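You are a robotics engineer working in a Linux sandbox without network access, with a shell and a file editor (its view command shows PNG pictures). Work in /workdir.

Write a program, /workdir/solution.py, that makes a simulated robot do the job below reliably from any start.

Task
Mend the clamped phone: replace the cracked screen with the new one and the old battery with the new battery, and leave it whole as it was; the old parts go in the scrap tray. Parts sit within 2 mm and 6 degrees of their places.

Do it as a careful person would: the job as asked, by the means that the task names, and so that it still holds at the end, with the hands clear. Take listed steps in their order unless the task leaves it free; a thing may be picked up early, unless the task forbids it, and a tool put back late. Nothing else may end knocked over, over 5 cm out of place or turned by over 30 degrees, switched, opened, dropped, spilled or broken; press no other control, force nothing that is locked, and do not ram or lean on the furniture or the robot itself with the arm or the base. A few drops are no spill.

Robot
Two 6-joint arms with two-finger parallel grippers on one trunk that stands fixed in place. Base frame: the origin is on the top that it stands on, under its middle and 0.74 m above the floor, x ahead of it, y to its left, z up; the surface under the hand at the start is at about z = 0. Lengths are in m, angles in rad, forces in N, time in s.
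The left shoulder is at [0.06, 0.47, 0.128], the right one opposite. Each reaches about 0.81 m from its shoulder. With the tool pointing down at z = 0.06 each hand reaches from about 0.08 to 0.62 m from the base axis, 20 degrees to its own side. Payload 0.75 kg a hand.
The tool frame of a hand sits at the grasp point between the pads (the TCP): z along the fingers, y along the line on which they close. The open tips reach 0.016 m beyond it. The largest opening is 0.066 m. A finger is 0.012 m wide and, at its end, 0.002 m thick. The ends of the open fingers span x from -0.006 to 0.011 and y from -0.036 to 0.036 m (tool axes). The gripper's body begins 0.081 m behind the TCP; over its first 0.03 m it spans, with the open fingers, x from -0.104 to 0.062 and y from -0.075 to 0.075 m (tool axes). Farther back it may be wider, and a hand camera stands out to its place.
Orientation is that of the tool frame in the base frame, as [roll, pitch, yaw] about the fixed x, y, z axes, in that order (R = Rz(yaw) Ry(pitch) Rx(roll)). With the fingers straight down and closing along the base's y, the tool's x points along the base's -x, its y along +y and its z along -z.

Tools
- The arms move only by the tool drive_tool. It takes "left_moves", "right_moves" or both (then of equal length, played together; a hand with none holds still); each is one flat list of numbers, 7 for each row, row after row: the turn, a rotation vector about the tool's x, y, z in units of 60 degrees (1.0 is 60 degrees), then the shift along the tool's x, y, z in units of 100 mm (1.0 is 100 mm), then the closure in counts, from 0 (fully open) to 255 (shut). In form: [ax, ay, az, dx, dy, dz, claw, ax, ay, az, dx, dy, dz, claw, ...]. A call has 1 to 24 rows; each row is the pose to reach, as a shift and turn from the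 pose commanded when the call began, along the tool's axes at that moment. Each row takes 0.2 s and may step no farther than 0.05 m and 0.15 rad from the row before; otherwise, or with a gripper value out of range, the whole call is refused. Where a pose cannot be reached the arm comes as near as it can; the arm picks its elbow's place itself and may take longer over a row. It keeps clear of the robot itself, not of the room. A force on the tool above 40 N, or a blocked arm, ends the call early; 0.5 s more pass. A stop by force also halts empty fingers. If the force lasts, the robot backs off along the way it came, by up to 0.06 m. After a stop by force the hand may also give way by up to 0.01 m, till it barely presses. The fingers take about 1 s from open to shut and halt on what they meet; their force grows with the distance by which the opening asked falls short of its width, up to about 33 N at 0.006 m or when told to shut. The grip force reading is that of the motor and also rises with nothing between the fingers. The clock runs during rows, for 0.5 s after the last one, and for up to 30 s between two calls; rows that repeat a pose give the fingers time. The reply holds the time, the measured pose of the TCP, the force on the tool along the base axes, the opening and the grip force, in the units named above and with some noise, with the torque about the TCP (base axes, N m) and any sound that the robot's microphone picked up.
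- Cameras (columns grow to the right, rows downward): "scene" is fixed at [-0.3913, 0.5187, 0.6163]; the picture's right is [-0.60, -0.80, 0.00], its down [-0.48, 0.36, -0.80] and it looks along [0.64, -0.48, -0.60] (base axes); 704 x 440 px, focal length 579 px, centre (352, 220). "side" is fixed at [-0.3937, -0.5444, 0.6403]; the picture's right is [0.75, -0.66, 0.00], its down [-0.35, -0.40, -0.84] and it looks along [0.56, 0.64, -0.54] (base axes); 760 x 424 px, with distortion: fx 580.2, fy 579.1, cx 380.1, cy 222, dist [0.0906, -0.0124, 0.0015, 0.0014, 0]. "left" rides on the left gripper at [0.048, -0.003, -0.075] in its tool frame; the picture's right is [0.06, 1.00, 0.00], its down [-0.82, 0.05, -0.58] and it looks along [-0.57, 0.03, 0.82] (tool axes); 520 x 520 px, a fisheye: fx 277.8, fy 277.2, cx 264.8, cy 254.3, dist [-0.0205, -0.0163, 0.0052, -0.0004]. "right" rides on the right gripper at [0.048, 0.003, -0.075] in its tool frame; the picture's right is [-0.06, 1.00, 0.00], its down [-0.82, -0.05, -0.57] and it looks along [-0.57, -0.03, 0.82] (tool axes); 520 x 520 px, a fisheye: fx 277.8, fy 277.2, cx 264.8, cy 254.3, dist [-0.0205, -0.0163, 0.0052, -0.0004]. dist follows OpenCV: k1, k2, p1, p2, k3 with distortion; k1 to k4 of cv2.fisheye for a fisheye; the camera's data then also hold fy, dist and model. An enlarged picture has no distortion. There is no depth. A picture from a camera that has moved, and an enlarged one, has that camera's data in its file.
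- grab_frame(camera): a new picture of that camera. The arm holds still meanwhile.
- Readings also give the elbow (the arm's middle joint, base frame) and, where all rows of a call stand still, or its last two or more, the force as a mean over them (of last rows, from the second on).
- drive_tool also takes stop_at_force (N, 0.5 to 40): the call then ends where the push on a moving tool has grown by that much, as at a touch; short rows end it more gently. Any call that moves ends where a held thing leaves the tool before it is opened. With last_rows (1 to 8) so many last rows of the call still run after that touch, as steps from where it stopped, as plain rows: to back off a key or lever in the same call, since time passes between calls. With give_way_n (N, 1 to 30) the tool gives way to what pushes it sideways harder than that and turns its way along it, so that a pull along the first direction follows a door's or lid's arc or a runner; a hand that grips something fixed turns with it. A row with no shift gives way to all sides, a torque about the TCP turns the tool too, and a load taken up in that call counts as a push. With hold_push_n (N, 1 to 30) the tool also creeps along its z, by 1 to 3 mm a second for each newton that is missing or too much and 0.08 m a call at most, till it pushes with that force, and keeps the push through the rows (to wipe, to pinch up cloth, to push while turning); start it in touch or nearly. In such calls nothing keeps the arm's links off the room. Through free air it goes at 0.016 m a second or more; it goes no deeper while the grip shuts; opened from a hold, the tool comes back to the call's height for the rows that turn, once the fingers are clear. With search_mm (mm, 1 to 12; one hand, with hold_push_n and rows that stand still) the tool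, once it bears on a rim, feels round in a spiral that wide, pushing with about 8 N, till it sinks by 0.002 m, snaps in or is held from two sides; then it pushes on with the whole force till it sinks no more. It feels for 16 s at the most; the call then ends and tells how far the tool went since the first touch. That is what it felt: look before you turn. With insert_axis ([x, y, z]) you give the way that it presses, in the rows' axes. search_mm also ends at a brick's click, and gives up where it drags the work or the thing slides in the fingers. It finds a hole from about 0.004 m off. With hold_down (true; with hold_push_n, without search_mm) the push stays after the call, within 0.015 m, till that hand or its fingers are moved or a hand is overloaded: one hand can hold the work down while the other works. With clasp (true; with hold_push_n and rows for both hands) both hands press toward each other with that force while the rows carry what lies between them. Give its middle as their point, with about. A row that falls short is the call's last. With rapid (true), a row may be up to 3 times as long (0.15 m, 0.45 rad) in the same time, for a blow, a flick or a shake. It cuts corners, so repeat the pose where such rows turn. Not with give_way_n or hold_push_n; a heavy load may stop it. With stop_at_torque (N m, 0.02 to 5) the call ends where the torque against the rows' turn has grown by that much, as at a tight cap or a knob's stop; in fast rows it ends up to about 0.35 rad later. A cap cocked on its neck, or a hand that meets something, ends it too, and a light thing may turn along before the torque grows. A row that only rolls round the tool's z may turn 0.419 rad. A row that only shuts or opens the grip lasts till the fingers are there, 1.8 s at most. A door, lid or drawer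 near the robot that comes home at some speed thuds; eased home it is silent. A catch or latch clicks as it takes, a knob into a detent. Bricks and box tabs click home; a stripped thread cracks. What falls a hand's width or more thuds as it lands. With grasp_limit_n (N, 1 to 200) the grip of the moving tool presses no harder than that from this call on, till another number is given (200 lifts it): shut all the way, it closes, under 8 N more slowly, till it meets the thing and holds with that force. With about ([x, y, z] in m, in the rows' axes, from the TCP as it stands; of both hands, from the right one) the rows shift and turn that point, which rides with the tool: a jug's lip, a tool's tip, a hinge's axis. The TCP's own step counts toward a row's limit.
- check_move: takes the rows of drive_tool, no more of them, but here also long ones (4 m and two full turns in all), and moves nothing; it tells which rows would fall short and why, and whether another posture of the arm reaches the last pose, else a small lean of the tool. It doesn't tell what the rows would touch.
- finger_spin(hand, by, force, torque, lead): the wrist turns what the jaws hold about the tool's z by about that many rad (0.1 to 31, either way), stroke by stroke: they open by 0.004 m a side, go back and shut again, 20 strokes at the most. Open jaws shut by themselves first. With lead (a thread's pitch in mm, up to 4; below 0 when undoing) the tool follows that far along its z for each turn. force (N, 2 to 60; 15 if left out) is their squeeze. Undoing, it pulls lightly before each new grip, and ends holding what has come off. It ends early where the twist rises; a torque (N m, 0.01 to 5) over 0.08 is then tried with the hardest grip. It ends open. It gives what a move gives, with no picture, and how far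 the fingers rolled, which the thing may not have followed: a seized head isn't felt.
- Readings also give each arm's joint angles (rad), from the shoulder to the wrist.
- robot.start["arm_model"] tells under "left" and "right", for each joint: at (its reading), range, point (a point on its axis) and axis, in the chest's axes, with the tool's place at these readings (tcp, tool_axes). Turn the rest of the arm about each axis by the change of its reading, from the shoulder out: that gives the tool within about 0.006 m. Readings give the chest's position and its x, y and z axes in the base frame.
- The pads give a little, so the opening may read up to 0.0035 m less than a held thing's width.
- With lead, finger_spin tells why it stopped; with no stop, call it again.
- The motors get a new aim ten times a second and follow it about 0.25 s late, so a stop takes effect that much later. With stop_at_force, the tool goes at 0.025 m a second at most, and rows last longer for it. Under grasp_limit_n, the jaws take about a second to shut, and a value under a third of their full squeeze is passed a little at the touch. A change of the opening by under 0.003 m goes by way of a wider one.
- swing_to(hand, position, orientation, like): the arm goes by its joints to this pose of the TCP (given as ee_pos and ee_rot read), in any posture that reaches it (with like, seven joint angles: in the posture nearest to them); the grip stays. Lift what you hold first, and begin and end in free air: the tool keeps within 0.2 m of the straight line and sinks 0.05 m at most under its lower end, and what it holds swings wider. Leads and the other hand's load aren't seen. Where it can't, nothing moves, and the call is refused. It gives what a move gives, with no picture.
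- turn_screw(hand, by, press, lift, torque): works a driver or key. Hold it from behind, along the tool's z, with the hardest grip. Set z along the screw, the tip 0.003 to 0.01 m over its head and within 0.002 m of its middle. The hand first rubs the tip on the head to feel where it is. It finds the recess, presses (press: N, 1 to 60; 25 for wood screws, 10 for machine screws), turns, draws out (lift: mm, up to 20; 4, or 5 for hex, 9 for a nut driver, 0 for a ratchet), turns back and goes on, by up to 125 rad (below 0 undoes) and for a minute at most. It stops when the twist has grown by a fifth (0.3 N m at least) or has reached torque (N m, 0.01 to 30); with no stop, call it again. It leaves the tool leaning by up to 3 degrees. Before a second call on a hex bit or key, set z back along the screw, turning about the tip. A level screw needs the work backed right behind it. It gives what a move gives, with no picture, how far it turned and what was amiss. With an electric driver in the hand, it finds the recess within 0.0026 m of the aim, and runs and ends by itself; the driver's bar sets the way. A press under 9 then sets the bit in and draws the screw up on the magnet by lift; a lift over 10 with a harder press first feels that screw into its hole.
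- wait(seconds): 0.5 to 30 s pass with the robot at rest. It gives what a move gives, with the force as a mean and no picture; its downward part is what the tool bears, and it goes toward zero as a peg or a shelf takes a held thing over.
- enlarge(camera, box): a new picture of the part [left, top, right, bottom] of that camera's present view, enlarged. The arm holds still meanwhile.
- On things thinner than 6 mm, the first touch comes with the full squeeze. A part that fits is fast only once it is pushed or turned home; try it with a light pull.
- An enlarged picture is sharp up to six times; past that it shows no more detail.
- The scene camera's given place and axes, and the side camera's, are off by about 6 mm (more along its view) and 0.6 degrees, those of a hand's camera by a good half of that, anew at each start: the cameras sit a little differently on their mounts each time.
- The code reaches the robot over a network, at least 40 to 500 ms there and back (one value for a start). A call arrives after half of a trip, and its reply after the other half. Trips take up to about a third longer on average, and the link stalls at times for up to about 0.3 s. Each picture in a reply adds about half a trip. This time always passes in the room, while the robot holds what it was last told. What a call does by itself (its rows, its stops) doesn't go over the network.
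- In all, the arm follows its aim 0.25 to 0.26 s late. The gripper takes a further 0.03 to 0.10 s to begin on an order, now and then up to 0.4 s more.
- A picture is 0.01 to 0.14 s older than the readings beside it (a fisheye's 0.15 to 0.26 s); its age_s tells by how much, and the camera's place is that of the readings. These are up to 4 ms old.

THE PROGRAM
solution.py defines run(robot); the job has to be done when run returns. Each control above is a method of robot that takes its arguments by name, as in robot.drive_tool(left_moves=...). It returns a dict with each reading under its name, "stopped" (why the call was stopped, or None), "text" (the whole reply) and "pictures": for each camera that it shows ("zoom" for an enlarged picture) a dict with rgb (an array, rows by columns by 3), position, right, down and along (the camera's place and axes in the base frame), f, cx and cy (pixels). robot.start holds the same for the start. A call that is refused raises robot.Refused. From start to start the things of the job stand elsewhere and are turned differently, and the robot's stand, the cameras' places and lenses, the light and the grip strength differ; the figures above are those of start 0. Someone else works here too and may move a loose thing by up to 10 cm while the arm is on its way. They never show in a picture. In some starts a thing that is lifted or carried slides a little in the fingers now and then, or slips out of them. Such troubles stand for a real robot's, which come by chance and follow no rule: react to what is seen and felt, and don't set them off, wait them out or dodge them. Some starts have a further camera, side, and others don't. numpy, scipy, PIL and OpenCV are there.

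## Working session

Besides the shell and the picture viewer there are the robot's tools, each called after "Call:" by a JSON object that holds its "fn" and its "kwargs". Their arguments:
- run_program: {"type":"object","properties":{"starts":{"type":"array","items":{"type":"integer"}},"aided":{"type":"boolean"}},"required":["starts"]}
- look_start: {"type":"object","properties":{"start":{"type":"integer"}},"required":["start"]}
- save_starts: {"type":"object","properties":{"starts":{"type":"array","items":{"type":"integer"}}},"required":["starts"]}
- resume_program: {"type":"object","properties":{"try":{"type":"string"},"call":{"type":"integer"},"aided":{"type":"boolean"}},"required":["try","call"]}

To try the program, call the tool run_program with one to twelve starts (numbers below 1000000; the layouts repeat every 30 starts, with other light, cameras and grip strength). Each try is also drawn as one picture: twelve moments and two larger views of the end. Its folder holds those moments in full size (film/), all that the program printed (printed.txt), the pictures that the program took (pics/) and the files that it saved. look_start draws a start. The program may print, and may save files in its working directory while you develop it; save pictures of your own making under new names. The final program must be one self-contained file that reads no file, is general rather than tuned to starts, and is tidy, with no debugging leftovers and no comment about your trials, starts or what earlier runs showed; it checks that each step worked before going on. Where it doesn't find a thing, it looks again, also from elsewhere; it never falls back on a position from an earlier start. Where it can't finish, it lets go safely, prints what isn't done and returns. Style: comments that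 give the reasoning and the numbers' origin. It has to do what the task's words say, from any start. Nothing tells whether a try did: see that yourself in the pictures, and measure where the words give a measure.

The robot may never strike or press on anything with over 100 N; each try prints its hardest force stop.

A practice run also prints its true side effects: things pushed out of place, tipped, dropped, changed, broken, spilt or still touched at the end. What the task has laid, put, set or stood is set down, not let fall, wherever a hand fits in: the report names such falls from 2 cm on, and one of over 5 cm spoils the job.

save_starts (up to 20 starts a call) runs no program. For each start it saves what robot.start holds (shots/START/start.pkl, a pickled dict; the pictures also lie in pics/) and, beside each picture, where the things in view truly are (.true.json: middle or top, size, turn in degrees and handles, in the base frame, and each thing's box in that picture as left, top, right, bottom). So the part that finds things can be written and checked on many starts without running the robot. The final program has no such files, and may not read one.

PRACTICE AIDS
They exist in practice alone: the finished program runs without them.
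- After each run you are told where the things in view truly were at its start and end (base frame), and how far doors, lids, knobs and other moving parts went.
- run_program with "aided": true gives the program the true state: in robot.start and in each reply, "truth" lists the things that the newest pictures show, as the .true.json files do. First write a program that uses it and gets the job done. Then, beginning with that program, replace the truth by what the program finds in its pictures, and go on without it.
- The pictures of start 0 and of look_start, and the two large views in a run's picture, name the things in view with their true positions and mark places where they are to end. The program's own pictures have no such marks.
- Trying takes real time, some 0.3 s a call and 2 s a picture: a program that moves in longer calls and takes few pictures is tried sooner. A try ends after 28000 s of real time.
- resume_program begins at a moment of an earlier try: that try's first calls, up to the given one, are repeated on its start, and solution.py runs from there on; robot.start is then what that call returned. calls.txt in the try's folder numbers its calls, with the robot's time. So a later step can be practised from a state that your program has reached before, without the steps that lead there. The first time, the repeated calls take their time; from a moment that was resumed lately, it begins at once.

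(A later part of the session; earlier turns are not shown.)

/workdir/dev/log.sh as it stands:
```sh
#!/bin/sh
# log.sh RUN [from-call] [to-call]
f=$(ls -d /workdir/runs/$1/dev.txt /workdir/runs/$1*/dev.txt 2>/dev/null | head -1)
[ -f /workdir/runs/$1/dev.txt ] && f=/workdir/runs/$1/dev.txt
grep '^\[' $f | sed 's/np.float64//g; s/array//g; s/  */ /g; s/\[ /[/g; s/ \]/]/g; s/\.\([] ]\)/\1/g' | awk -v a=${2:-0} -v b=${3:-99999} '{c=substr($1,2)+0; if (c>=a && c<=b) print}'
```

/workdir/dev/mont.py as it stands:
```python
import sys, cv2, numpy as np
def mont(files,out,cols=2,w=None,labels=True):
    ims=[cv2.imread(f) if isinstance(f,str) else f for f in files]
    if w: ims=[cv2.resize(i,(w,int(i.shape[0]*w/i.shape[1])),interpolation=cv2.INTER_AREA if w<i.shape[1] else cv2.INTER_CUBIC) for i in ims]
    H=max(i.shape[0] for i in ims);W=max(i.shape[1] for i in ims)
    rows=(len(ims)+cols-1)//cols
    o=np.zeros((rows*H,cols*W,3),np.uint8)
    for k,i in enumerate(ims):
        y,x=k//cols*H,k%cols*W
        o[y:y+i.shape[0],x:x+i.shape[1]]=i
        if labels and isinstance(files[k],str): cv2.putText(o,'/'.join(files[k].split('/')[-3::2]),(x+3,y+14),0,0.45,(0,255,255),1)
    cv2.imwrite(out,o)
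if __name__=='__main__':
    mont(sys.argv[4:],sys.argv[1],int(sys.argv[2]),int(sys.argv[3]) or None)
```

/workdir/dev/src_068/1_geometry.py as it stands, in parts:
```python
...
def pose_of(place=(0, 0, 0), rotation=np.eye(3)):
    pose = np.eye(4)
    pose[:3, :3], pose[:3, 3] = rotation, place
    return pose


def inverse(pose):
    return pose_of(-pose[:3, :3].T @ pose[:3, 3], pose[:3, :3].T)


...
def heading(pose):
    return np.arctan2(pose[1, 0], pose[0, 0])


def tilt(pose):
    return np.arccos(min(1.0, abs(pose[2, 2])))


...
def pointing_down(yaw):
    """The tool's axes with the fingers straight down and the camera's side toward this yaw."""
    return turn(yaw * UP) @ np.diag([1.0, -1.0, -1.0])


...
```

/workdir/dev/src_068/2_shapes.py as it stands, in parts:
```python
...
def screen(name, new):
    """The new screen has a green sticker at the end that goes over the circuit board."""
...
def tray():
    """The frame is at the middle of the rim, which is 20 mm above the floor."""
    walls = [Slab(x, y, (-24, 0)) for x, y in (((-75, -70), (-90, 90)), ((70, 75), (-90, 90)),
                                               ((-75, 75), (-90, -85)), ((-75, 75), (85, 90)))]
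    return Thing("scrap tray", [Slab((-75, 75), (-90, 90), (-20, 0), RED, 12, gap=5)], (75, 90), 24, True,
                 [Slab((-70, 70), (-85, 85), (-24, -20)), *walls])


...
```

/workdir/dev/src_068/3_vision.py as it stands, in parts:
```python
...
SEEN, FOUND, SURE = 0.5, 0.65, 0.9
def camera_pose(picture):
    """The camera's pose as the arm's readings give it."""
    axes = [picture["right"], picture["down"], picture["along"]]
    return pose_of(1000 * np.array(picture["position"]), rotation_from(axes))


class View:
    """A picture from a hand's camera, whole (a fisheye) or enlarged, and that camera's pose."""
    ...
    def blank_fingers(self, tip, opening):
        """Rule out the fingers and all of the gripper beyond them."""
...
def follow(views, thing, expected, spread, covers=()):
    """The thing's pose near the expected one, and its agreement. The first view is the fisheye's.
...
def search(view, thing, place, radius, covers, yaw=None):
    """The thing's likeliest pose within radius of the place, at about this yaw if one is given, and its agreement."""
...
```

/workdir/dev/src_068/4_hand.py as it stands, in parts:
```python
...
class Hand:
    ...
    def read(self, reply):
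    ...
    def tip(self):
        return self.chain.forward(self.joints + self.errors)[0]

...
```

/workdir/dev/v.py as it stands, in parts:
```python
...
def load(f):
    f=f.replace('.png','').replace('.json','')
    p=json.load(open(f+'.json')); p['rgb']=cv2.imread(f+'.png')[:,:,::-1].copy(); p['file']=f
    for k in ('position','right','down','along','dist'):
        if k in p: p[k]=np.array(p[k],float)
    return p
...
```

Call:
{"fn": "run_program", "kwargs": {"starts": [119,120,121,122,123,124,125,126,127,128,129,130]}}

```text
start 119: the program ran to its end; ended at 632 s after 469 calls; force stops 0; side effects: none; picture: runs/068_start119/film.png
truly, at the start (base frame, m): new battery middle [0.415, 0.212, 0.014], turned -106.0 degrees; new screen middle [0.125, 0.03, 0.003], turned -121.0 degrees; cracked screen middle [0.293, -0.04, 0.027], turned -90.0 degrees; scrap top [0.318, -0.285, 0.004], turned -90.0 degrees; parts board middle [0.375, 0.224, 0.006], turned -106.0 degrees; scrap tray middle [0.318, -0.285, 0.012], turned -90.0 degrees; parts board middle [0.433, -0.04, 0.006], turned -90.0 degrees; leaflet middle [0.622, -0.015, 0.133], turned -87.0 degrees; earpiece middle [0.325, 0.47, 0.007], turned -90.0 degrees; key mat middle [0.261, 0.475, 0.015], turned -90.0 degrees; front shell middle [0.386, 0.515, 0.011], turned -90.0 degrees; parts board middle [0.323, 0.515, 0.006], turned -90.0 degrees
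truly, at the end (base frame, m): new battery middle [0.293, -0.045, 0.023], turned -90.0 degrees; connector bracket middle [0.293, -0.005, 0.025], turned -91.0 degrees; coil plate middle [0.293, -0.051, 0.025], turned -90.0 degrees; new screen middle [0.293, -0.04, 0.027], turned -90.0 degrees; cracked screen middle [0.297, -0.283, 0.007], turned -90.0 degrees; old battery middle [0.353, -0.279, 0.006], turned -90.0 degrees; scrap top [0.318, -0.285, 0.004], turned -90.0 degrees; scrap tray middle [0.318, -0.285, 0.012], turned -90.0 degrees; key mat middle [0.261, 0.475, 0.015], turned -90.0 degrees; earpiece middle [0.325, 0.47, 0.007], turned -90.0 degrees; parts board middle [0.375, 0.224, 0.006], turned -106.0 degrees; parts board middle [0.323, 0.515, 0.006], turned -90.0 degrees; front shell middle [0.386, 0.515, 0.011], turned -90.0 degrees; display window middle [0.325, 0.555, 0.013], turned -90.0 degrees; small display middle [0.261, 0.56, 0.014], turned -90.0 degrees; parts board middle [0.433, -0.04, 0.006], turned -90.0 degrees
The phone is mended.

start 120: the program ran to its end; ended at 712 s after 455 calls; force stops 0; side effects: none; picture: runs/068_start120/film.png
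truly, at the start (base frame, m): new battery middle [0.226, 0.227, 0.014], turned -90.0 degrees; new screen middle [0.051, 0.234, 0.006], turned -9.0 degrees; cracked screen middle [0.243, 0.01, 0.027], turned -90.0 degrees; scrap top [0.268, -0.235, 0.004], turned -90.0 degrees; parts board middle [0.383, 0.01, 0.006], turned -90.0 degrees; leaflet middle [0.57, -0.003, 0.133], turned -92.0 degrees; scrap tray middle [0.268, -0.235, 0.012], turned -90.0 degrees; parts board middle [0.184, 0.229, 0.006], turned -90.0 degrees; earpiece middle [0.275, 0.52, 0.007], turned -90.0 degrees; key mat middle [0.211, 0.525, 0.015], turned -90.0 degrees; front shell middle [0.336, 0.565, 0.011], turned -90.0 degrees; parts board middle [0.273, 0.565, 0.006], turned -90.0 degrees; display window middle [0.275, 0.605, 0.013], turned -90.0 degrees
truly, at the end (base frame, m): new battery middle [0.243, 0.005, 0.023], turned -90.0 degrees; new screen middle [0.243, 0.01, 0.027], turned -90.0 degrees; cracked screen middle [0.249, -0.234, 0.007], turned -90.0 degrees; old battery middle [0.304, -0.229, 0.006], turned -90.0 degrees; scrap top [0.268, -0.235, 0.004], turned -90.0 degrees; scrap tray middle [0.268, -0.235, 0.012], turned -90.0 degrees; parts board middle [0.184, 0.229, 0.006], turned -90.0 degrees; key mat middle [0.211, 0.525, 0.015], turned -90.0 degrees; front shell middle [0.336, 0.565, 0.011], turned -90.0 degrees; parts board middle [0.273, 0.565, 0.006], turned -90.0 degrees; display window middle [0.275, 0.605, 0.013], turned -90.0 degrees; parts board middle [0.383, 0.01, 0.006], turned -90.0 degrees
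The phone is mended.

start 121: the program ran to its end; ended at 657 s after 461 calls; force stops 0; side effects: none; picture: runs/068_start121/film.png
truly, at the start (base frame, m): new battery middle [0.304, 0.269, 0.014], turned -92.0 degrees; new screen middle [0.416, 0.3, 0.003], turned 94.0 degrees; cracked screen middle [0.243, 0.01, 0.027], turned -90.0 degrees; scrap top [0.268, -0.235, 0.004], turned -90.0 degrees; parts board middle [0.262, 0.271, 0.006], turned -92.0 degrees; scrap tray middle [0.268, -0.235, 0.012], turned -90.0 degrees; parts board middle [0.383, 0.01, 0.006], turned -90.0 degrees; leaflet middle [0.566, 0.015, 0.133], turned -91.0 degrees; earpiece middle [0.275, 0.52, 0.007], turned -90.0 degrees; key mat middle [0.211, 0.525, 0.015], turned -90.0 degrees
truly, at the end (base frame, m): new battery middle [0.243, 0.006, 0.023], turned -90.0 degrees; new screen middle [0.243, 0.01, 0.027], turned -90.0 degrees; cracked screen middle [0.248, -0.23, 0.007], turned -90.0 degrees; old battery middle [0.304, -0.227, 0.006], turned -90.0 degrees; scrap top [0.268, -0.235, 0.004], turned -90.0 degrees; parts board middle [0.262, 0.271, 0.006], turned -92.0 degrees; scrap tray middle [0.268, -0.235, 0.012], turned -90.0 degrees; key mat middle [0.211, 0.525, 0.015], turned -90.0 degrees; front shell middle [0.336, 0.565, 0.011], turned -90.0 degrees; parts board middle [0.273, 0.565, 0.006], turned -90.0 degrees; display window middle [0.275, 0.605, 0.013], turned -90.0 degrees; small display middle [0.211, 0.61, 0.014], turned -90.0 degrees; parts board middle [0.383, 0.01, 0.006], turned -90.0 degrees; leaflet middle [0.566, 0.015, 0.133], turned -91.0 degrees
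Trying again: the bracket is not where it was.
The phone is mended.

start 122: the program ran to its end; ended at 667 s after 443 calls; force stops 0; side effects: none; picture: runs/068_start122/film.png
truly, at the start (base frame, m): new battery middle [0.281, 0.222, 0.014], turned -89.0 degrees; new screen middle [0.102, 0.219, 0.006], turned -156.0 degrees; cracked screen middle [0.193, -0.04, 0.027], turned -90.0 degrees; scrap top [0.218, -0.285, 0.004], turned -90.0 degrees; parts board middle [0.333, -0.04, 0.006], turned -90.0 degrees; leaflet middle [0.5, 0.005, 0.133], turned -90.0 degrees; parts board middle [0.239, 0.223, 0.006], turned -89.0 degrees; scrap tray middle [0.218, -0.285, 0.012], turned -90.0 degrees; earpiece middle [0.225, 0.47, 0.007], turned -90.0 degrees; key mat middle [0.161, 0.475, 0.015], turned -90.0 degrees; front shell middle [0.286, 0.515, 0.011], turned -90.0 degrees
truly, at the end (base frame, m): new battery middle [0.193, -0.044, 0.023], turned -90.0 degrees; new screen middle [0.193, -0.04, 0.027], turned -90.0 degrees; cracked screen middle [0.198, -0.282, 0.007], turned -90.0 degrees; old battery middle [0.253, -0.278, 0.006], turned -90.0 degrees; scrap top [0.218, -0.285, 0.004], turned -90.0 degrees; scrap tray middle [0.218, -0.285, 0.012], turned -90.0 degrees; parts board middle [0.239, 0.223, 0.006], turned -89.0 degrees; earpiece middle [0.225, 0.47, 0.007], turned -90.0 degrees; front shell middle [0.286, 0.515, 0.011], turned -90.0 degrees; key mat middle [0.161, 0.475, 0.015], turned -90.0 degrees; parts board middle [0.223, 0.515, 0.006], turned -90.0 degrees; display window middle [0.225, 0.555, 0.013], turned -90.0 degrees; small display middle [0.161, 0.56, 0.014], turned -90.0 degrees; parts board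 middle [0.333, -0.04, 0.006], turned -90.0 degrees; leaflet middle [0.5, 0.005, 0.133], turned -90.0 degrees; back shell middle [0.193, 0.72, 0.018], turned -90.0 degrees
The phone is mended.

start 123: the program ran to its end; ended at 695 s after 468 calls; force stops 0; side effects: none; picture: runs/068_start123/film.png
truly, at the start (base frame, m): new battery middle [0.35, 0.26, 0.014], turned -117.0 degrees; new screen middle [0.172, 0.058, 0.003], turned 156.0 degrees; cracked screen middle [0.293, 0.01, 0.027], turned -90.0 degrees; scrap top [0.318, -0.235, 0.004], turned -90.0 degrees; parts board middle [0.314, 0.28, 0.006], turned -117.0 degrees; parts board middle [0.433, 0.01, 0.006], turned -90.0 degrees; scrap tray middle [0.318, -0.235, 0.012], turned -90.0 degrees; leaflet middle [0.62, 0.007, 0.133], turned -92.0 degrees
truly, at the end (base frame, m): new battery middle [0.293, 0.006, 0.023], turned -90.0 degrees; new screen middle [0.293, 0.01, 0.027], turned -90.0 degrees; cracked screen middle [0.299, -0.234, 0.007], turned -90.0 degrees; old battery middle [0.356, -0.228, 0.006], turned -90.0 degrees; scrap top [0.318, -0.235, 0.004], turned -90.0 degrees; parts board middle [0.314, 0.28, 0.006], turned -117.0 degrees; scrap tray middle [0.318, -0.235, 0.012], turned -90.0 degrees; key mat middle [0.261, 0.525, 0.015], turned -90.0 degrees; earpiece middle [0.325, 0.52, 0.007], turned -90.0 degrees; parts board middle [0.323, 0.565, 0.006], turned -90.0 degrees; front shell middle [0.386, 0.565, 0.011], turned -90.0 degrees; small display middle [0.261, 0.61, 0.014], turned -90.0 degrees; parts board middle [0.433, 0.01, 0.006], turned -90.0 degrees
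Trying again: the left hand doesn't see the clamp.
The phone is mended.

start 124: the program ran to its end; ended at 837 s after 567 calls; force stops 0; side effects: none; picture: runs/068_start124/film.png
truly, at the start (base frame, m): new battery middle [0.347, 0.314, 0.014], turned -101.0 degrees; new screen middle [0.202, 0.262, 0.006], turned 168.0 degrees; cracked screen middle [0.293, 0.06, 0.027], turned -90.0 degrees; scrap top [0.318, -0.185, 0.004], turned -90.0 degrees; parts board middle [0.433, 0.06, 0.006], turned -90.0 degrees; scrap tray middle [0.318, -0.185, 0.012], turned -90.0 degrees; parts board middle [0.307, 0.323, 0.006], turned -101.0 degrees; leaflet middle [0.608, 0.116, 0.133], turned -91.0 degrees; earpiece middle [0.325, 0.57, 0.007], turned -90.0 degrees; key mat middle [0.261, 0.575, 0.015], turned -90.0 degrees; front shell middle [0.386, 0.615, 0.011], turned -90.0 degrees; parts board middle [0.323, 0.615, 0.006], turned -90.0 degrees
truly, at the end (base frame, m): new battery middle [0.293, 0.055, 0.023], turned -90.0 degrees; new screen middle [0.293, 0.06, 0.027], turned -90.0 degrees; cracked screen middle [0.301, -0.188, 0.007], turned -90.0 degrees; old battery middle [0.356, -0.182, 0.006], turned -90.0 degrees; scrap top [0.319, -0.184, 0.004], turned -90.0 degrees; parts board middle [0.307, 0.323, 0.006], turned -101.0 degrees; scrap tray middle [0.319, -0.184, 0.012], turned -90.0 degrees; key mat middle [0.261, 0.575, 0.015], turned -90.0 degrees; parts board middle [0.323, 0.615, 0.006], turned -90.0 degrees; front shell middle [0.386, 0.615, 0.011], turned -90.0 degrees; parts board middle [0.433, 0.06, 0.006], turned -90.0 degrees; display window middle [0.325, 0.655, 0.013], turned -90.0 degrees; small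 display middle [0.261, 0.66, 0.014], turned -90.0 degrees; leaflet middle [0.608, 0.116, 0.133], turned -91.0 degrees
Trying again: the cracked screen has come down on something else.
The phone is mended.

start 125: the program ran to its end; ended at 664 s after 479 calls; force stops 0; side effects: none; picture: runs/068_start125/film.png
truly, at the start (base frame, m): new battery middle [0.258, 0.192, 0.014], turned -90.0 degrees; new screen middle [0.101, 0.057, 0.005], turned -99.0 degrees; cracked screen middle [0.293, -0.04, 0.027], turned -90.0 degrees; scrap top [0.318, -0.285, 0.004], turned -90.0 degrees; scrap tray middle [0.318, -0.285, 0.012], turned -90.0 degrees; parts board middle [0.216, 0.194, 0.006], turned -90.0 degrees; parts board middle [0.433, -0.04, 0.006], turned -90.0 degrees; leaflet middle [0.625, -0.039, 0.133], turned -87.0 degrees; earpiece middle [0.325, 0.47, 0.007], turned -90.0 degrees; key mat middle [0.261, 0.475, 0.015], turned -90.0 degrees; front shell middle [0.386, 0.515, 0.011], turned -90.0 degrees; parts board middle [0.323, 0.515, 0.006], turned -90.0 degrees
truly, at the end (base frame, m): new battery middle [0.293, -0.045, 0.023], turned -90.0 degrees; connector bracket middle [0.293, -0.005, 0.025], turned -91.0 degrees; coil plate middle [0.293, -0.051, 0.025], turned -90.0 degrees; new screen middle [0.293, -0.04, 0.027], turned -90.0 degrees; cracked screen middle [0.296, -0.284, 0.007], turned -90.0 degrees; old battery middle [0.353, -0.279, 0.006], turned -90.0 degrees; scrap top [0.318, -0.285, 0.004], turned -90.0 degrees; scrap tray middle [0.318, -0.285, 0.012], turned -90.0 degrees; key mat middle [0.261, 0.475, 0.015], turned -90.0 degrees; parts board middle [0.216, 0.194, 0.006], turned -90.0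 degrees; parts board middle [0.323, 0.515, 0.006], turned -90.0 degrees; front shell middle [0.386, 0.515, 0.011], turned -90.0 degrees; display window middle [0.325, 0.555, 0.013], turned -90.0 degrees; small display middle [0.261, 0.56, 0.014], turned -90.0 degrees; parts board middle [0.433, -0.04, 0.006], turned -90.0 degrees; back shell middle [0.293, 0.72, 0.018], turned -90.0 degrees
The phone is mended.

start 126: the program ran to its end; ended at 663 s after 489 calls; force stops 0; side effects: none; picture: runs/068_start126/film.png
truly, at the start (base frame, m): new battery middle [0.225, 0.257, 0.014], turned -113.0 degrees; new screen middle [0.068, 0.24, 0.006], turned -31.0 degrees; cracked screen middle [0.243, 0.06, 0.027], turned -90.0 degrees; scrap top [0.268, -0.185, 0.004], turned -90.0 degrees; parts board middle [0.383, 0.06, 0.006], turned -90.0 degrees; leaflet middle [0.555, 0.031, 0.133], turned -91.0 degrees; scrap tray middle [0.268, -0.185, 0.012], turned -90.0 degrees; parts board middle [0.186, 0.275, 0.006], turned -113.0 degrees; earpiece middle [0.275, 0.57, 0.007], turned -90.0 degrees; key mat middle [0.211, 0.575, 0.015], turned -90.0 degrees; front shell middle [0.336, 0.615, 0.011], turned -90.0 degrees; parts board middle [0.273, 0.615, 0.006], turned -90.0 degrees; display window middle [0.275, 0.655, 0.013], turned -90.0 degrees
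truly, at the end (base frame, m): new battery middle [0.243, 0.056, 0.023], turned -90.0 degrees; new screen middle [0.243, 0.06, 0.027], turned -90.0 degrees; cracked screen middle [0.247, -0.183, 0.007], turned -90.0 degrees; old battery middle [0.303, -0.177, 0.006], turned -90.0 degrees; scrap top [0.268, -0.185, 0.004], turned -90.0 degrees; parts board middle [0.186, 0.275, 0.006], turned -113.0 degrees; scrap tray middle [0.268, -0.185, 0.012], turned -90.0 degrees; key mat middle [0.211, 0.575, 0.015], turned -90.0 degrees; front shell middle [0.336, 0.615, 0.011], turned -90.0 degrees; parts board middle [0.273, 0.615, 0.006], turned -90.0 degrees; parts board middle [0.383, 0.06, 0.006], turned -90.0 degrees; display window middle [0.275, 0.655, 0.013], turned -90.0 degrees; small display middle [0.211, 0.66, 0.014], turned -90.0 degrees; leaflet middle [0.555, 0.031, 0.133], turned -91.0 degrees
The phone is mended.

start 127: the program ran to its end; ended at 688 s after 458 calls; force stops 0; side effects: none; picture: runs/068_start127/film.png
truly, at the start (base frame, m): new battery middle [0.227, 0.228, 0.014], turned -126.0 degrees; new screen middle [0.392, 0.195, 0.005], turned 96.0 degrees; cracked screen middle [0.243, 0.01, 0.027], turned -90.0 degrees; scrap top [0.268, -0.235, 0.004], turned -90.0 degrees; scrap tray middle [0.268, -0.235, 0.012], turned -90.0 degrees; parts board middle [0.194, 0.254, 0.006], turned -126.0 degrees; parts board middle [0.381, 0.011, 0.006], turned -89.0 degrees; leaflet middle [0.565, -0.014, 0.133], turned -93.0 degrees; earpiece middle [0.275, 0.52, 0.007], turned -90.0 degrees; key mat middle [0.211, 0.525, 0.015], turned -90.0 degrees; front shell middle [0.336, 0.565, 0.011], turned -90.0 degrees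; parts board middle [0.273, 0.565, 0.006], turned -90.0 degrees
truly, at the end (base frame, m): new battery middle [0.243, 0.005, 0.023], turned -90.0 degrees; new screen middle [0.243, 0.01, 0.027], turned -90.0 degrees; cracked screen middle [0.247, -0.233, 0.007], turned -90.0 degrees; old battery middle [0.304, -0.228, 0.006], turned -90.0 degrees; scrap top [0.268, -0.235, 0.004], turned -90.0 degrees; scrap tray middle [0.268, -0.235, 0.012], turned -90.0 degrees; parts board middle [0.194, 0.254, 0.006], turned -126.0 degrees; front shell middle [0.336, 0.565, 0.011], turned -90.0 degrees; parts board middle [0.273, 0.565, 0.006], turned -90.0 degrees; parts board middle [0.381, 0.011, 0.006], turned -89.0 degrees; leaflet middle [0.565, -0.014, 0.133], turned -93.0 degrees
The phone is mended.

start 128: the program ran to its end; ended at 629 s after 464 calls; force stops 0; side effects: none; picture: runs/068_start128/film.png
truly, at the start (base frame, m): new battery middle [0.342, 0.246, 0.014], turned -81.0 degrees; new screen middle [0.314, 0.14, 0.009], turned 13.0 degrees; cracked screen middle [0.293, 0.01, 0.027], turned -90.0 degrees; scrap top [0.318, -0.235, 0.004], turned -90.0 degrees; parts board middle [0.433, 0.01, 0.006], turned -90.0 degrees; scrap tray middle [0.318, -0.235, 0.012], turned -90.0 degrees; parts board middle [0.3, 0.24, 0.006], turned -81.0 degrees; leaflet middle [0.603, 0.002, 0.133], turned -88.0 degrees
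truly, at the end (base frame, m): new battery middle [0.293, 0.005, 0.023], turned -90.0 degrees; new screen middle [0.293, 0.01, 0.027], turned -90.0 degrees; cracked screen middle [0.298, -0.237, 0.007], turned -90.0 degrees; old battery middle [0.355, -0.231, 0.006], turned -90.0 degrees; scrap top [0.318, -0.235, 0.004], turned -90.0 degrees; scrap tray middle [0.318, -0.235, 0.012], turned -90.0 degrees; parts board middle [0.3, 0.24, 0.006], turned -81.0 degrees; key mat middle [0.261, 0.525, 0.015], turned -90.0 degrees; earpiece middle [0.325, 0.52, 0.007], turned -90.0 degrees; parts board middle [0.323, 0.565, 0.006], turned -90.0 degrees; front shell middle [0.386, 0.565, 0.011], turned -90.0 degrees; small display middle [0.261, 0.61, 0.014], turned -90.0 degrees; parts board middle [0.433, 0.01, 0.006], turned -90.0 degrees
The phone is mended.

start 129: the program ran to its end; ended at 849 s after 500 calls; force stops 0; side effects: none; picture: runs/068_start129/film.png
truly, at the start (base frame, m): new battery middle [0.298, 0.263, 0.014], turned -106.0 degrees; new screen middle [0.232, 0.18, 0.006], turned 164.0 degrees; cracked screen middle [0.193, 0.01, 0.027], turned -90.0 degrees; scrap top [0.218, -0.235, 0.004], turned -90.0 degrees; leaflet middle [0.518, -0.028, 0.133], turned -91.0 degrees; parts board middle [0.333, 0.01, 0.006], turned -90.0 degrees; parts board middle [0.258, 0.276, 0.006], turned -106.0 degrees; scrap tray middle [0.218, -0.235, 0.012], turned -90.0 degrees; earpiece middle [0.225, 0.52, 0.007], turned -90.0 degrees; front shell middle [0.286, 0.565, 0.011], turned -90.0 degrees; key mat middle [0.161, 0.525, 0.015], turned -90.0 degrees; parts board middle [0.223, 0.565, 0.006], turned -90.0 degrees;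 display window middle [0.225, 0.605, 0.013], turned -90.0 degrees
truly, at the end (base frame, m): new battery middle [0.193, 0.005, 0.023], turned -90.0 degrees; new screen middle [0.193, 0.01, 0.027], turned -90.0 degrees; cracked screen middle [0.197, -0.233, 0.007], turned -90.0 degrees; old battery middle [0.254, -0.228, 0.006], turned -90.0 degrees; scrap top [0.218, -0.235, 0.004], turned -90.0 degrees; parts board middle [0.258, 0.276, 0.006], turned -106.0 degrees; scrap tray middle [0.218, -0.235, 0.012], turned -90.0 degrees; key mat middle [0.161, 0.525, 0.015], turned -90.0 degrees; front shell middle [0.286, 0.565, 0.011], turned -90.0 degrees; parts board middle [0.223, 0.565, 0.006], turned -90.0 degrees; display window middle [0.225, 0.605, 0.013], turned -90.0 degrees; small display middle [0.161, 0.61, 0.014], turned -90.0 degrees; parts board middle [0.333, 0.01, 0.006], turned -90.0 degrees; leaflet middle [0.518, -0.028, 0.133], turned -91.0 degrees
The phone is mended.

start 130: the program ran to its end; ended at 850 s after 488 calls; force stops 0; side effects: none; picture: runs/068_start130/film.png
truly, at the start (base frame, m): new battery middle [0.292, 0.239, 0.014], turned -94.0 degrees; new screen middle [0.18, 0.138, 0.01], turned 29.0 degrees; cracked screen middle [0.193, 0.01, 0.027], turned -90.0 degrees; scrap top [0.218, -0.235, 0.004], turned -90.0 degrees; parts board middle [0.251, 0.243, 0.006], turned -94.0 degrees; leaflet middle [0.52, -0.01, 0.133], turned -89.0 degrees; parts board middle [0.333, 0.01, 0.006], turned -90.0 degrees; scrap tray middle [0.218, -0.235, 0.012], turned -90.0 degrees; earpiece middle [0.225, 0.52, 0.007], turned -90.0 degrees; front shell middle [0.286, 0.565, 0.011], turned -90.0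 degrees; key mat middle [0.161, 0.525, 0.015], turned -90.0 degrees; parts board middle [0.223, 0.565, 0.006], turned -90.0 degrees
truly, at the end (base frame, m): new battery middle [0.193, 0.005, 0.023], turned -90.0 degrees; new screen middle [0.193, 0.01, 0.027], turned -90.0 degrees; cracked screen middle [0.197, -0.233, 0.007], turned -90.0 degrees; old battery middle [0.253, -0.227, 0.006], turned -90.0 degrees; scrap top [0.218, -0.235, 0.004], turned -90.0 degrees; parts board middle [0.251, 0.243, 0.006], turned -94.0 degrees; scrap tray middle [0.218, -0.235, 0.012], turned -90.0 degrees; earpiece middle [0.225, 0.52, 0.007], turned -90.0 degrees; key mat middle [0.161, 0.525, 0.015], turned -90.0 degrees; front shell middle [0.286, 0.565, 0.011], turned -90.0 degrees; parts board middle [0.223, 0.565, 0.006], turned -90.0 degrees; display window middle [0.225, 0.605, 0.013], turned -90.0 degrees; small display middle [0.161, 0.61, 0.014], turned -90.0 degrees; parts board middle [0.333, 0.01, 0.006], turned -90.0 degrees; leaflet middle [0.52, -0.01, 0.133], turned -89.0 degrees
Trying again: the coil plate is not where it was.
The phone is mended.
```

```bash
cd /workdir; cat src/*.py | cmp - solution.py && cmp solution.py runs/068_start124/solution.py && echo "solution.py = plain build = the one run in 068"; cp solution.py dev/plain_068.py; awk '$2>95 && $2<260' runs/068_start124/calls.txt | tr '\n' ';'; echo; ls runs/068_start124/pics | grep png | sed -n 15,60p | tr '\n' ' '
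```

```text
solution.py = plain build = the one run in 068
55 98.7 s drive_tool;56 99.8 s wait;57 100.0 s grab_frame;58 100.3 s enlarge;59 102.2 s drive_tool;60 103.4 s wait;61 103.5 s grab_frame;62 103.8 s enlarge;63 105.8 s drive_tool;64 107.5 s drive_tool;65 109.2 s drive_tool;66 110.3 s wait;67 110.5 s grab_frame;68 110.8 s enlarge;69 112.7 s drive_tool;70 113.8 s wait;71 114.0 s grab_frame;72 114.3 s enlarge;73 115.8 s drive_tool;74 118.7 s drive_tool;75 119.8 s wait;76 121.0 s wait;77 121.2 s grab_frame;78 121.5 s enlarge;79 126.1 s drive_tool;80 127.2 s wait;81 127.4 s grab_frame;82 130.6 s drive_tool;83 131.8 s wait;84 131.9 s grab_frame;85 132.2 s enlarge;86 135.0 s drive_tool;87 136.7 s drive_tool;88 138.4 s drive_tool;89 140.1 s drive_tool;90 141.0 s swing_to;91 142.9 s drive_tool;92 146.4 s drive_tool;93 148.3 s drive_tool;94 150.0 s drive_tool;95 152.1 s drive_tool;96 153.2 s drive_tool;97 154.1 s swing_to;98 155.2 s drive_tool;99 157.7 s drive_tool;100 162.1 s drive_tool;101 164.6 s drive_tool;102 165.7 s wait;103 165.9 s grab_frame;104 168.1 s drive_tool;105 169.3 s wait;106 169.5 s grab_frame;107 171.9 s drive_tool;108 173.1 s wait;109 174.2 s wait;110 174.4 s grab_frame;111 179.7 s drive_tool;112 184.1 s drive_tool;113 185.2 s wait;114 185.4 s grab_frame;115 188.0 s drive_tool;116 189.2 s wait;117 189.4 s grab_frame;118 191.9 s drive_tool;119 193.1 s wait;120 194.2 s wait;121 195.4 s wait;122 196.6 s wait;123 197.8 s wait;124 197.9 s grab_frame;125 221.5 s drive_tool;126 225.0 s drive_tool;127 228.5 s drive_tool;128 232.0 s drive_tool;129 233.1 s drive_tool;130 234.3 s wait;131 234.5 s grab_frame;132 234.8 s enlarge;133 238.7 s drive_tool;134 239.8 s wait;135 240.0 s grab_frame;136 240.3 s enlarge;137 242.3 s drive_tool;138 244.0 s drive_tool;139 245.7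 s drive_tool;140 247.4 s drive_tool;141 249.1 s drive_tool;142 250.8 s drive_tool;143 252.0 s wait;144 253.2 s wait;145 253.3 s grab_frame;146 253.6 s enlarge;147 255.6 s drive_tool;148 257.3 s drive_tool;149 258.5 s wait;150 258.6 s grab_frame;151 258.9 s enlarge;
053_left.png 057_left.png 067_right.png 068_zoom.png 072_right.png 073_zoom.png 076_right.png 077_zoom.png 083_right.png 084_zoom.png 088_right.png 089_zoom.png 095_right.png 096_zoom.png 100_right.png 103_right.png 104_zoom.png 126_right.png 129_right.png 134_right.png 139_left.png 142_left.png 150_left.png 159_right.png 160_zoom.png 163_right.png 164_zoom.png 174_right.png 175_zoom.png 179_right.png 180_zoom.png 185_right.png 186_zoom.png 189_right.png 195_right.png 196_zoom.png 203_right.png 204_zoom.png 211_left.png 215_left.png 221_left.png 222_zoom.png 227_left.png 228_zoom.png 232_left.png 233_zoom.png 
```

View /workdir/runs/068_start124/film.png

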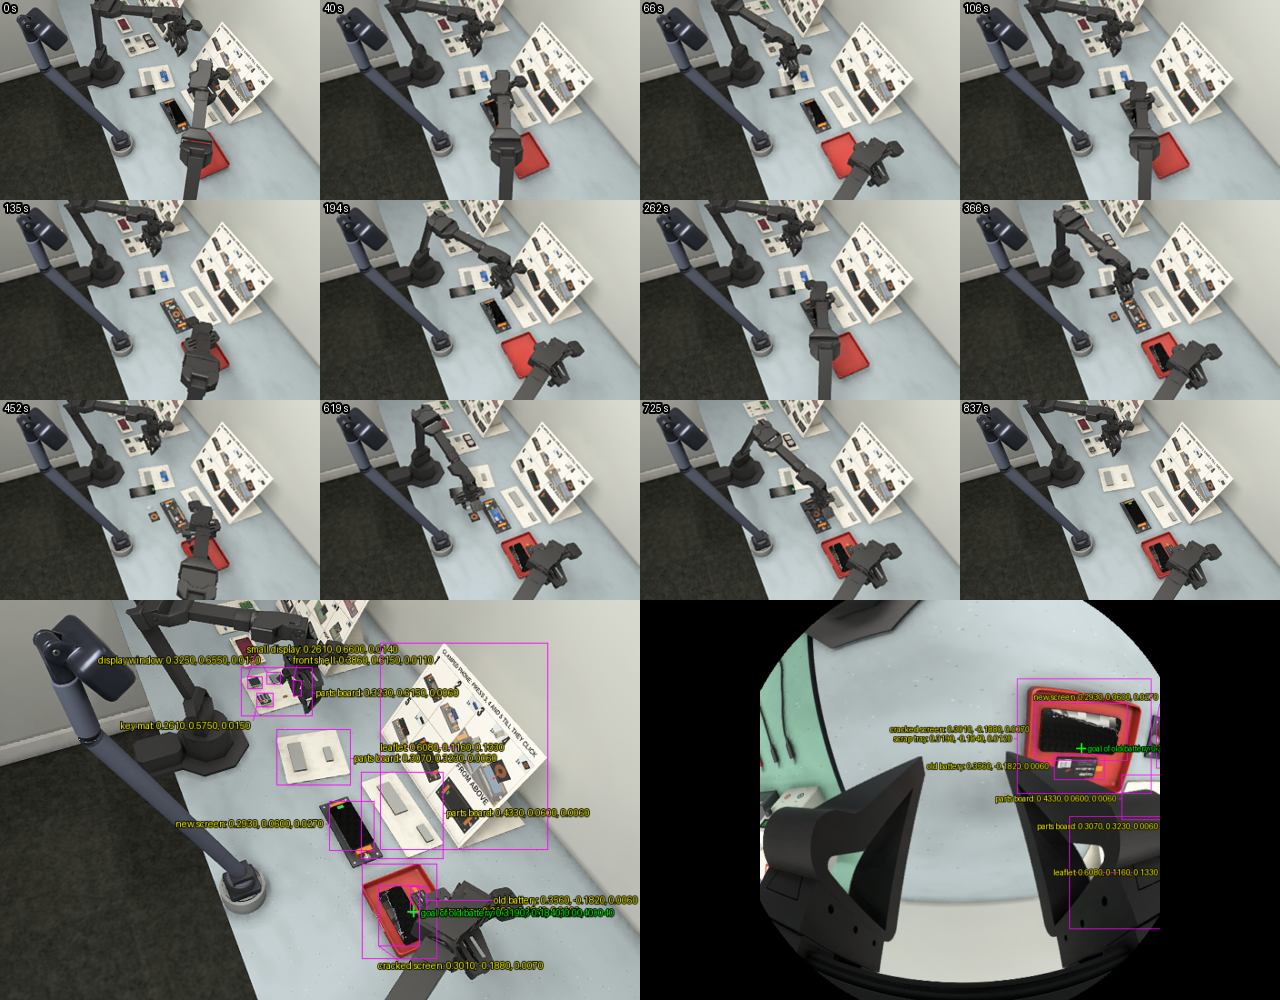

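```bash
cd /workdir/runs/068_start124/pics; python3 /workdir/dev/mont.py /workdir/dev/m1.png 3 520 095_right.png 100_right.png 103_right.png 185_right.png 189_right.png 195_right.png; cd /workdir; dev/log.sh 060_start94 40 110 | grep -v settle | cut -c1-170 | head -50
```

```text
[41 62.9] follow clamp 0.98 moved [-0.03 -0.05 -0.03] [0 -0 0.1] 
[41 62.9] search new screen 0.92 (([201.9, 270.3, 6]), (-102.7), (1.5)) [0.202, 0.262, 0.006]
[41 62.9] errors [([40., 20., -30., -36., -13., 40]), ([19., -22., 43., -68., -55., -56])] shortfall [[[0.0, 0.0, 0.0, 0.0, 0.0, 0.0], [0.0, 0.0, 0.0, 0.0, 0.0, 0.0]], [[
[41 62.9] ==== STEP 1 scrap the cracked screen
[41 62.9] grasp cracked screen right square at [0 18] width 59.6 rise 0.0 depth 4.2
[42 67.8] glide left [280 340 180] j6 0.58 [-1.02 -0.9 0.46] [0.1 -0 -0]
[43 71.3] glide right [286 -147 118] j6 0.49 [0.17 0.19 -1.68] [-0 -0.2 0.2]
[44 74.8] glide right [289 -149 118] j6 -0.44 [1.17 0.57 0.27] [-0.1 0.2 0.1]
[45 78.4] glide right [290 50 54] j6 -0.44 [-2.1 2.48 1.42] [-0.1 0.1 -0]
[46 79.5] open right 65.6 -> 66.0 0.1
[49 80.6] follow clamp 0.97 moved [5.72 2.38 -1.74] [0.1 -0.3 -0.1] 
[49 80.6] grasp cracked screen right square at [0 18] width 59.6 rise 0.0 depth 4.2
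[50 84.5] glide right [290 50 37] j6 -0.44 [-0.65 2.53 -2.57] [0.1 -0 -0.2]
[54 86.7] follow clamp 0.99 moved [-0.78 -1.28 -0.06] [0.1 0.1 0] 
[64 99.3] follow clamp 1.00 moved [0.15 0.03 -0.08] [0 -0.1 0] 
[67 104.9] touch right 3 [0.04 0.47 3.44] [-0.1 0.1 0]
[69 106.0] follow clamp 1.00 moved [-0.05 -0.22 -0.3] [0.1 -0 0] 
[70 107.9] touch right 1 [-0.61 0.19 0.14] [0 -0.1 0.1]
[72 109.1] follow clamp 1.00 moved [-0.02 0.01 0.16] [0 -0 -0] 
[73 111.0] open right 0 -> 58.7 29.6
[74 114.0] HEARD pop
[74 114.0] glide right [291 51 44] j6 -0.44 [-0.48 -0.15 -4] [0.1 -0.3 -0.1]
[78 116.2] follow clamp 0.97 moved [0.16 0.62 0.24] [-0.1 0.1 -0] 
[78 116.2] follow cracked screen 0.96 moved [-0.26 0.04 0.44] [-0.1 -0.2 -0] in clamp [-0.67 -1.11 57.38] [-0.3 -0.1 0]
[78 116.2] hold [-0.26 0.7 5.36] [0.1 -0.3 -0]
[79 121.1] glide right [291 -250 43] j6 -0.83 [-0.41 0.6 3.47] [-0.2 0.1 0.2]
[81 122.3] follow scrap tray 0.46 moved [-1.45 -2.1 5.75] [-0.5 0.3 -0.2] in clamp [-26.05 243.39 29.11] [-0.9 0.4 -0.1]
[81 122.3] search scrap tray 1.00 (([345.6, -137.5, 21.6]), (90.7), (1.5)) [0.318, -0.185, 0.012]
[81 122.3] follow scrap tray 1.00 moved [0.01 0.14 0.07] [-0.1 0.1 -0.2] in clamp [-56.74 204.96 21.71] [1.3 1.1 -89]
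[82 125.1] glide right [310 -183 40] j6 -0.83 [-0.59 -0.68 -0.01] [0.1 -0 0]
[83 130.2] glide right [305 -179 40] j6 0.89 [-0.16 0.8 -0.75] [-0 -0.2 -0.2]
[84 132.2] glide right [328 -117 41] j6 0.89 [1.44 0.36 -0.88] [-0.1 -0.1 -0.1]
[86 133.4] follow cracked screen 0.93 moved [0.01 0.05 0.11] [0.2 -0.1 -0.1] in clamp [-54.85 183.94 47.2] [1.1 0.7 -88.9]
[86 133.4] hold [-0.25 0.74 5.47] [0.3 -0.4 -0.1]
[87 136.1] glide right [328 -117 7] j6 0.89 [0.08 1.31 -14.88] [-0.9 -0.5 0.3]
[90 141.2] touch right 3 [-2.22 2.86 -20.15] [-1.5 -1 -0.2]
[91 142.4] open right 65.6 -> 65.0 0.1
[92 144.7] glide right [331 -113 50] j6 0.88 [-1.31 1.3 -0.33] [-0.3 -0.1 0.2]
[95 145.8] follow cracked screen 0.54 moved [2.83 -4.76 2.64] [0.5 1.1 -2.3] in clamp [-63 177.93 28.91] [0.6 1.1 -91.1]
[95 145.8] search cracked screen 0.65 (([351.9, -109.2, 34.1]), (87.4), (4.4)) [0.34, -0.127, 0.018]
[95 145.8] !!!! TROUBLE the cracked screen is not inside the tray
[97 149.3] open right 66.0 -> 66.1 0.2
[99 151.2] open left 66.0 -> 65.9 0.0
[99 151.2] ==== STEP 1 scrap the cracked screen
[99 151.2] grasp cracked screen right square at [0 0] width 59.6 rise 0.0 depth 4.2
[100 153.8] glide right [352 -111 54] j6 0.89 [0.15 -3.27 0.67] [0.1 0.3 0.3]
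[101 154.8] open right 65.6 -> 66.1 0.1
[105 157.1] follow cracked screen 0.57 moved [0.85 -0.53 3.35] [4.6 1.9 -1.2] in clamp [-63.53 177.02 32.25] [5.7 -1 -92.2]
[105 157.1] search cracked screen 0.59 (([352.5, -109.5, 32.6]), (87.2), (5.3)) [0.34, -0.127, 0.018]
[105 157.1] grasp cracked screen right square at [0 0] width 59.6 rise 0.0 depth 4.2
```

View /workdir/dev/m1.png

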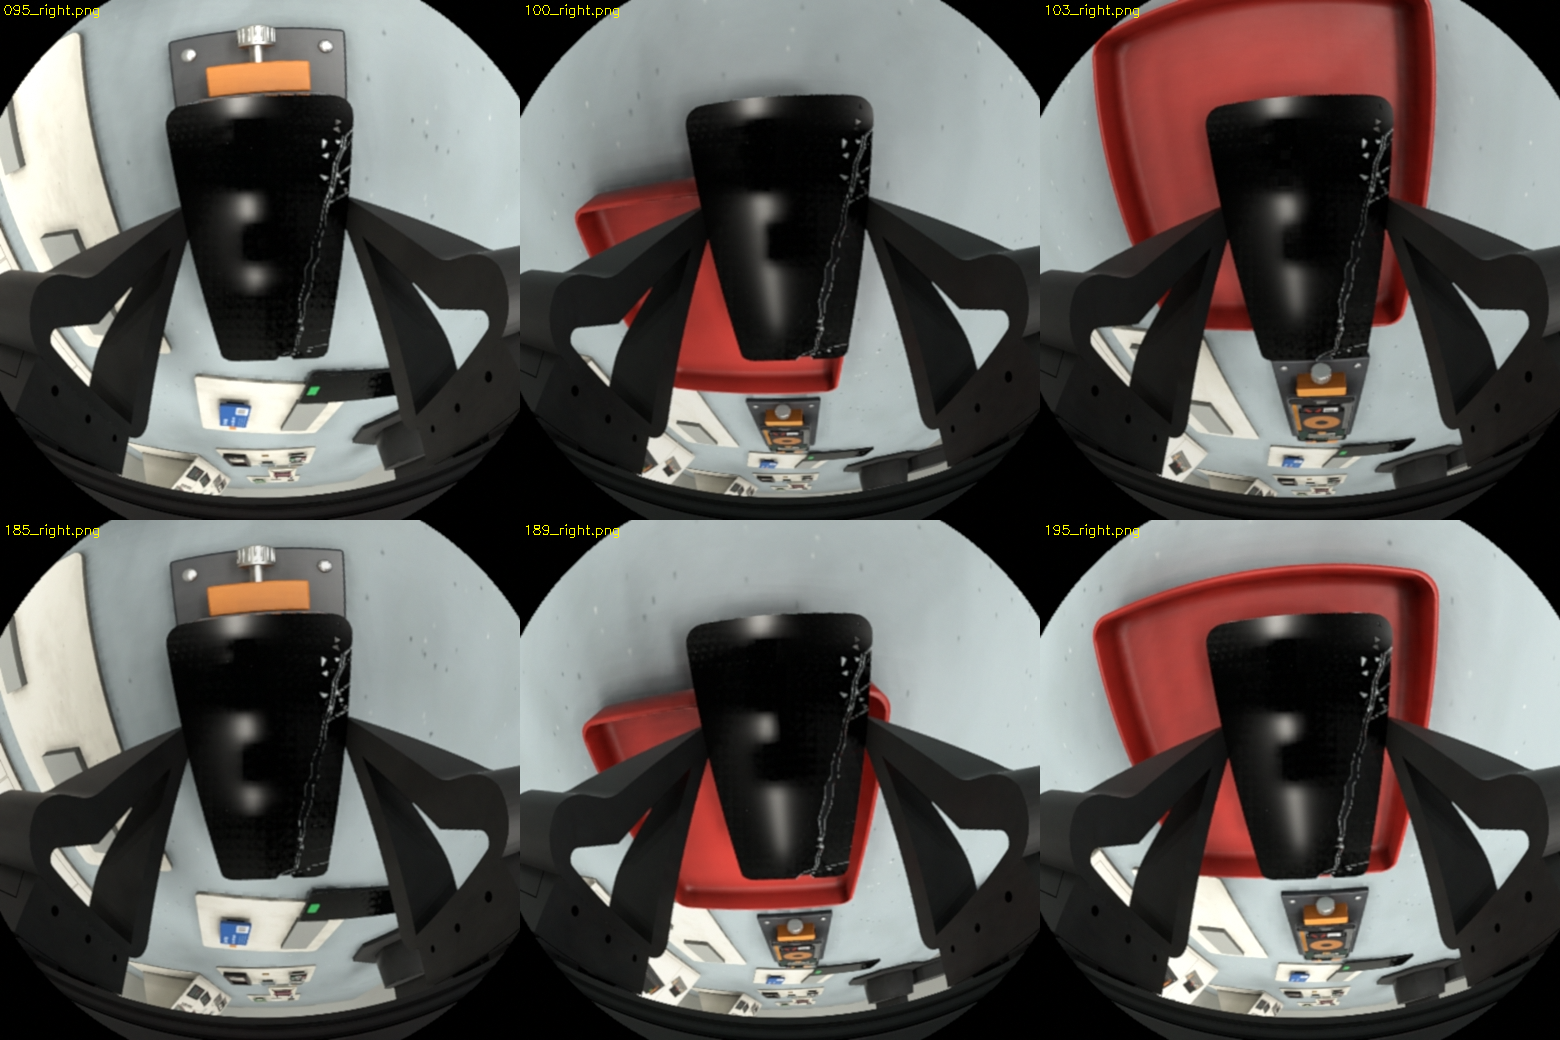

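```bash
cd /workdir; cat > dev/k8.py <<'EOF'
exec(open('/workdir/dev/v.py').read())
def sight(views,thing,expected,others,spread=(4,0.02)):
    pose,score=follow(views,thing,expected,spread,others); how='f'
    if score<FOUND:
        guess,sure=search(views[0],thing,expected[:3,3],40,others,heading(expected)); how='f%.2f s%.2f'%(score,sure)
        if sure>FOUND: pose,score=follow(views,thing,guess,(2,0.02),others)
    return pose,score,how
# start 124, as-read cameras
S=pickle.load(open('/workdir/runs/060_start94/state6_557.pkl','rb')); mount=S['hands']['right']['mount']
run='/workdir/runs/068_start124/pics/'
def V(n):
    p=load(run+'%03d_right'%n); v=View(p,camera_pose(p)); tip=v.pose@inverse(mount); v.blank_fingers(tip,59)
    c=screen('cracked screen',False); c.pose,s=follow([v],c,tip@inverse(pose_of((0,18,-4.5),pointing_down(-np.pi/2))),(4,0.03)); 
    c2,s2=follow([v],c,tip@inverse(pose_of((0,18,-4.5),pointing_down(np.pi/2))),(4,0.03))
    if s2>s: c.pose,s=c2,s2
    return v,c,s
t=tray()
v,c,s=V(195); ref,sc=search(v,t,np.r_[c.pose[:2,3]+(21,0),24],50,[c]); print('ref',ref[:3,3],sc,'screen',s)
for n in (100,103,189,195):
    v,c,s=V(n); print(n,'screen %.2f'%s,c.pose[:3,3].round())
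    for d in ((0,0,0),(0,-15,0),(0,-25,0),(8,-15,0),(-8,-15,0),(0,15,0),(0,30,0),(0,30,-10)):
        p,sc,how=sight([v],t,pose_of(d)@ref,[c]); print('   prior',d,'->',(p-ref)[:3,3].round(),'tilt %.0f'%np.degrees(tilt(p)),'%.2f'%sc,how)
EOF
python3 dev/k8.py
```

```text
ref [ 318.65 -189.32   21.49] 0.95 screen 0.5254237288135594
100 screen 0.61 [ 277. -252.   42.]
   prior (0, 0, 0) -> [ 1. -2. -0.] tilt 2 0.81 f
   prior (0, -15, 0) -> [ 1. -6.  1.] tilt 2 0.88 f
   prior (0, -25, 0) -> [  1. -14.   2.] tilt 3 0.74 f
   prior (8, -15, 0) -> [ 1. -6.  0.] tilt 3 0.88 f
   prior (-8, -15, 0) -> [ 0. -4.  0.] tilt 2 0.74 f
   prior (0, 15, 0) -> [ 0. 11. -3.] tilt 3 0.78 f
   prior (0, 30, 0) -> [ 1. -6.  0.] tilt 2 0.90 f0.48 s0.90
   prior (0, 30, -10) -> [ -3.  28. -13.] tilt 2 0.93 f
103 screen 0.94 [ 298. -161.   43.]
   prior (0, 0, 0) -> [-2. -2. -0.] tilt 2 0.96 f
   prior (0, -15, 0) -> [-2. -3.  0.] tilt 2 0.96 f
   prior (0, -25, 0) -> [ -2. -25.  -0.] tilt 2 0.84 f
   prior (8, -15, 0) -> [-1. -3.  0.] tilt 3 0.96 f
   prior (-8, -15, 0) -> [-2. -2. -0.] tilt 2 0.96 f
   prior (0, 15, 0) -> [-2. -1. -0.] tilt 2 0.96 f
   prior (0, 30, 0) -> [-2. -2. -0.] tilt 2 0.96 f0.40 s0.96
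   prior (0, 30, -10) -> [-2. -2. -0.] tilt 2 0.96 f0.21 s0.96
189 screen 0.50 [ 288. -251.   45.]
   prior (0, 0, 0) -> [1. 0. 1.] tilt 2 0.84 f
   prior (0, -15, 0) -> [ 1. -4.  1.] tilt 3 0.87 f
   prior (0, -25, 0) -> [ 1. -4.  1.] tilt 2 0.87 f0.32 s0.87
   prior (8, -15, 0) -> [ 1. -4.  1.] tilt 3 0.87 f
   prior (-8, -15, 0) -> [ 1. -4.  1.] tilt 2 0.87 f
   prior (0, 15, 0) -> [1. 1. 0.] tilt 2 0.84 f
   prior (0, 30, 0) -> [-2. 29. -8.] tilt 3 0.85 f0.59 s0.85
   prior (0, 30, -10) -> [ -4.  29. -11.] tilt 2 0.84 f
195 screen 0.53 [ 301. -198.   45.]
   prior (0, 0, 0) -> [0. 0. 0.] tilt 2 0.95 f
   prior (0, -15, 0) -> [ 0. -0.  0.] tilt 2 0.95 f
   prior (0, -25, 0) -> [0. 0. 0.] tilt 2 0.95 f0.52 s0.95
   prior (8, -15, 0) -> [ 0. -0.  0.] tilt 2 0.95 f
   prior (-8, -15, 0) -> [-0. -0. -0.] tilt 2 0.95 f
   prior (0, 15, 0) -> [0. 0. 0.] tilt 2 0.95 f
   prior (0, 30, 0) -> [0. 0. 0.] tilt 2 0.95 f0.49 s0.95
   prior (0, 30, -10) -> [ -7.  25. -14.] tilt 2 0.52 f0.52 s0.37
```

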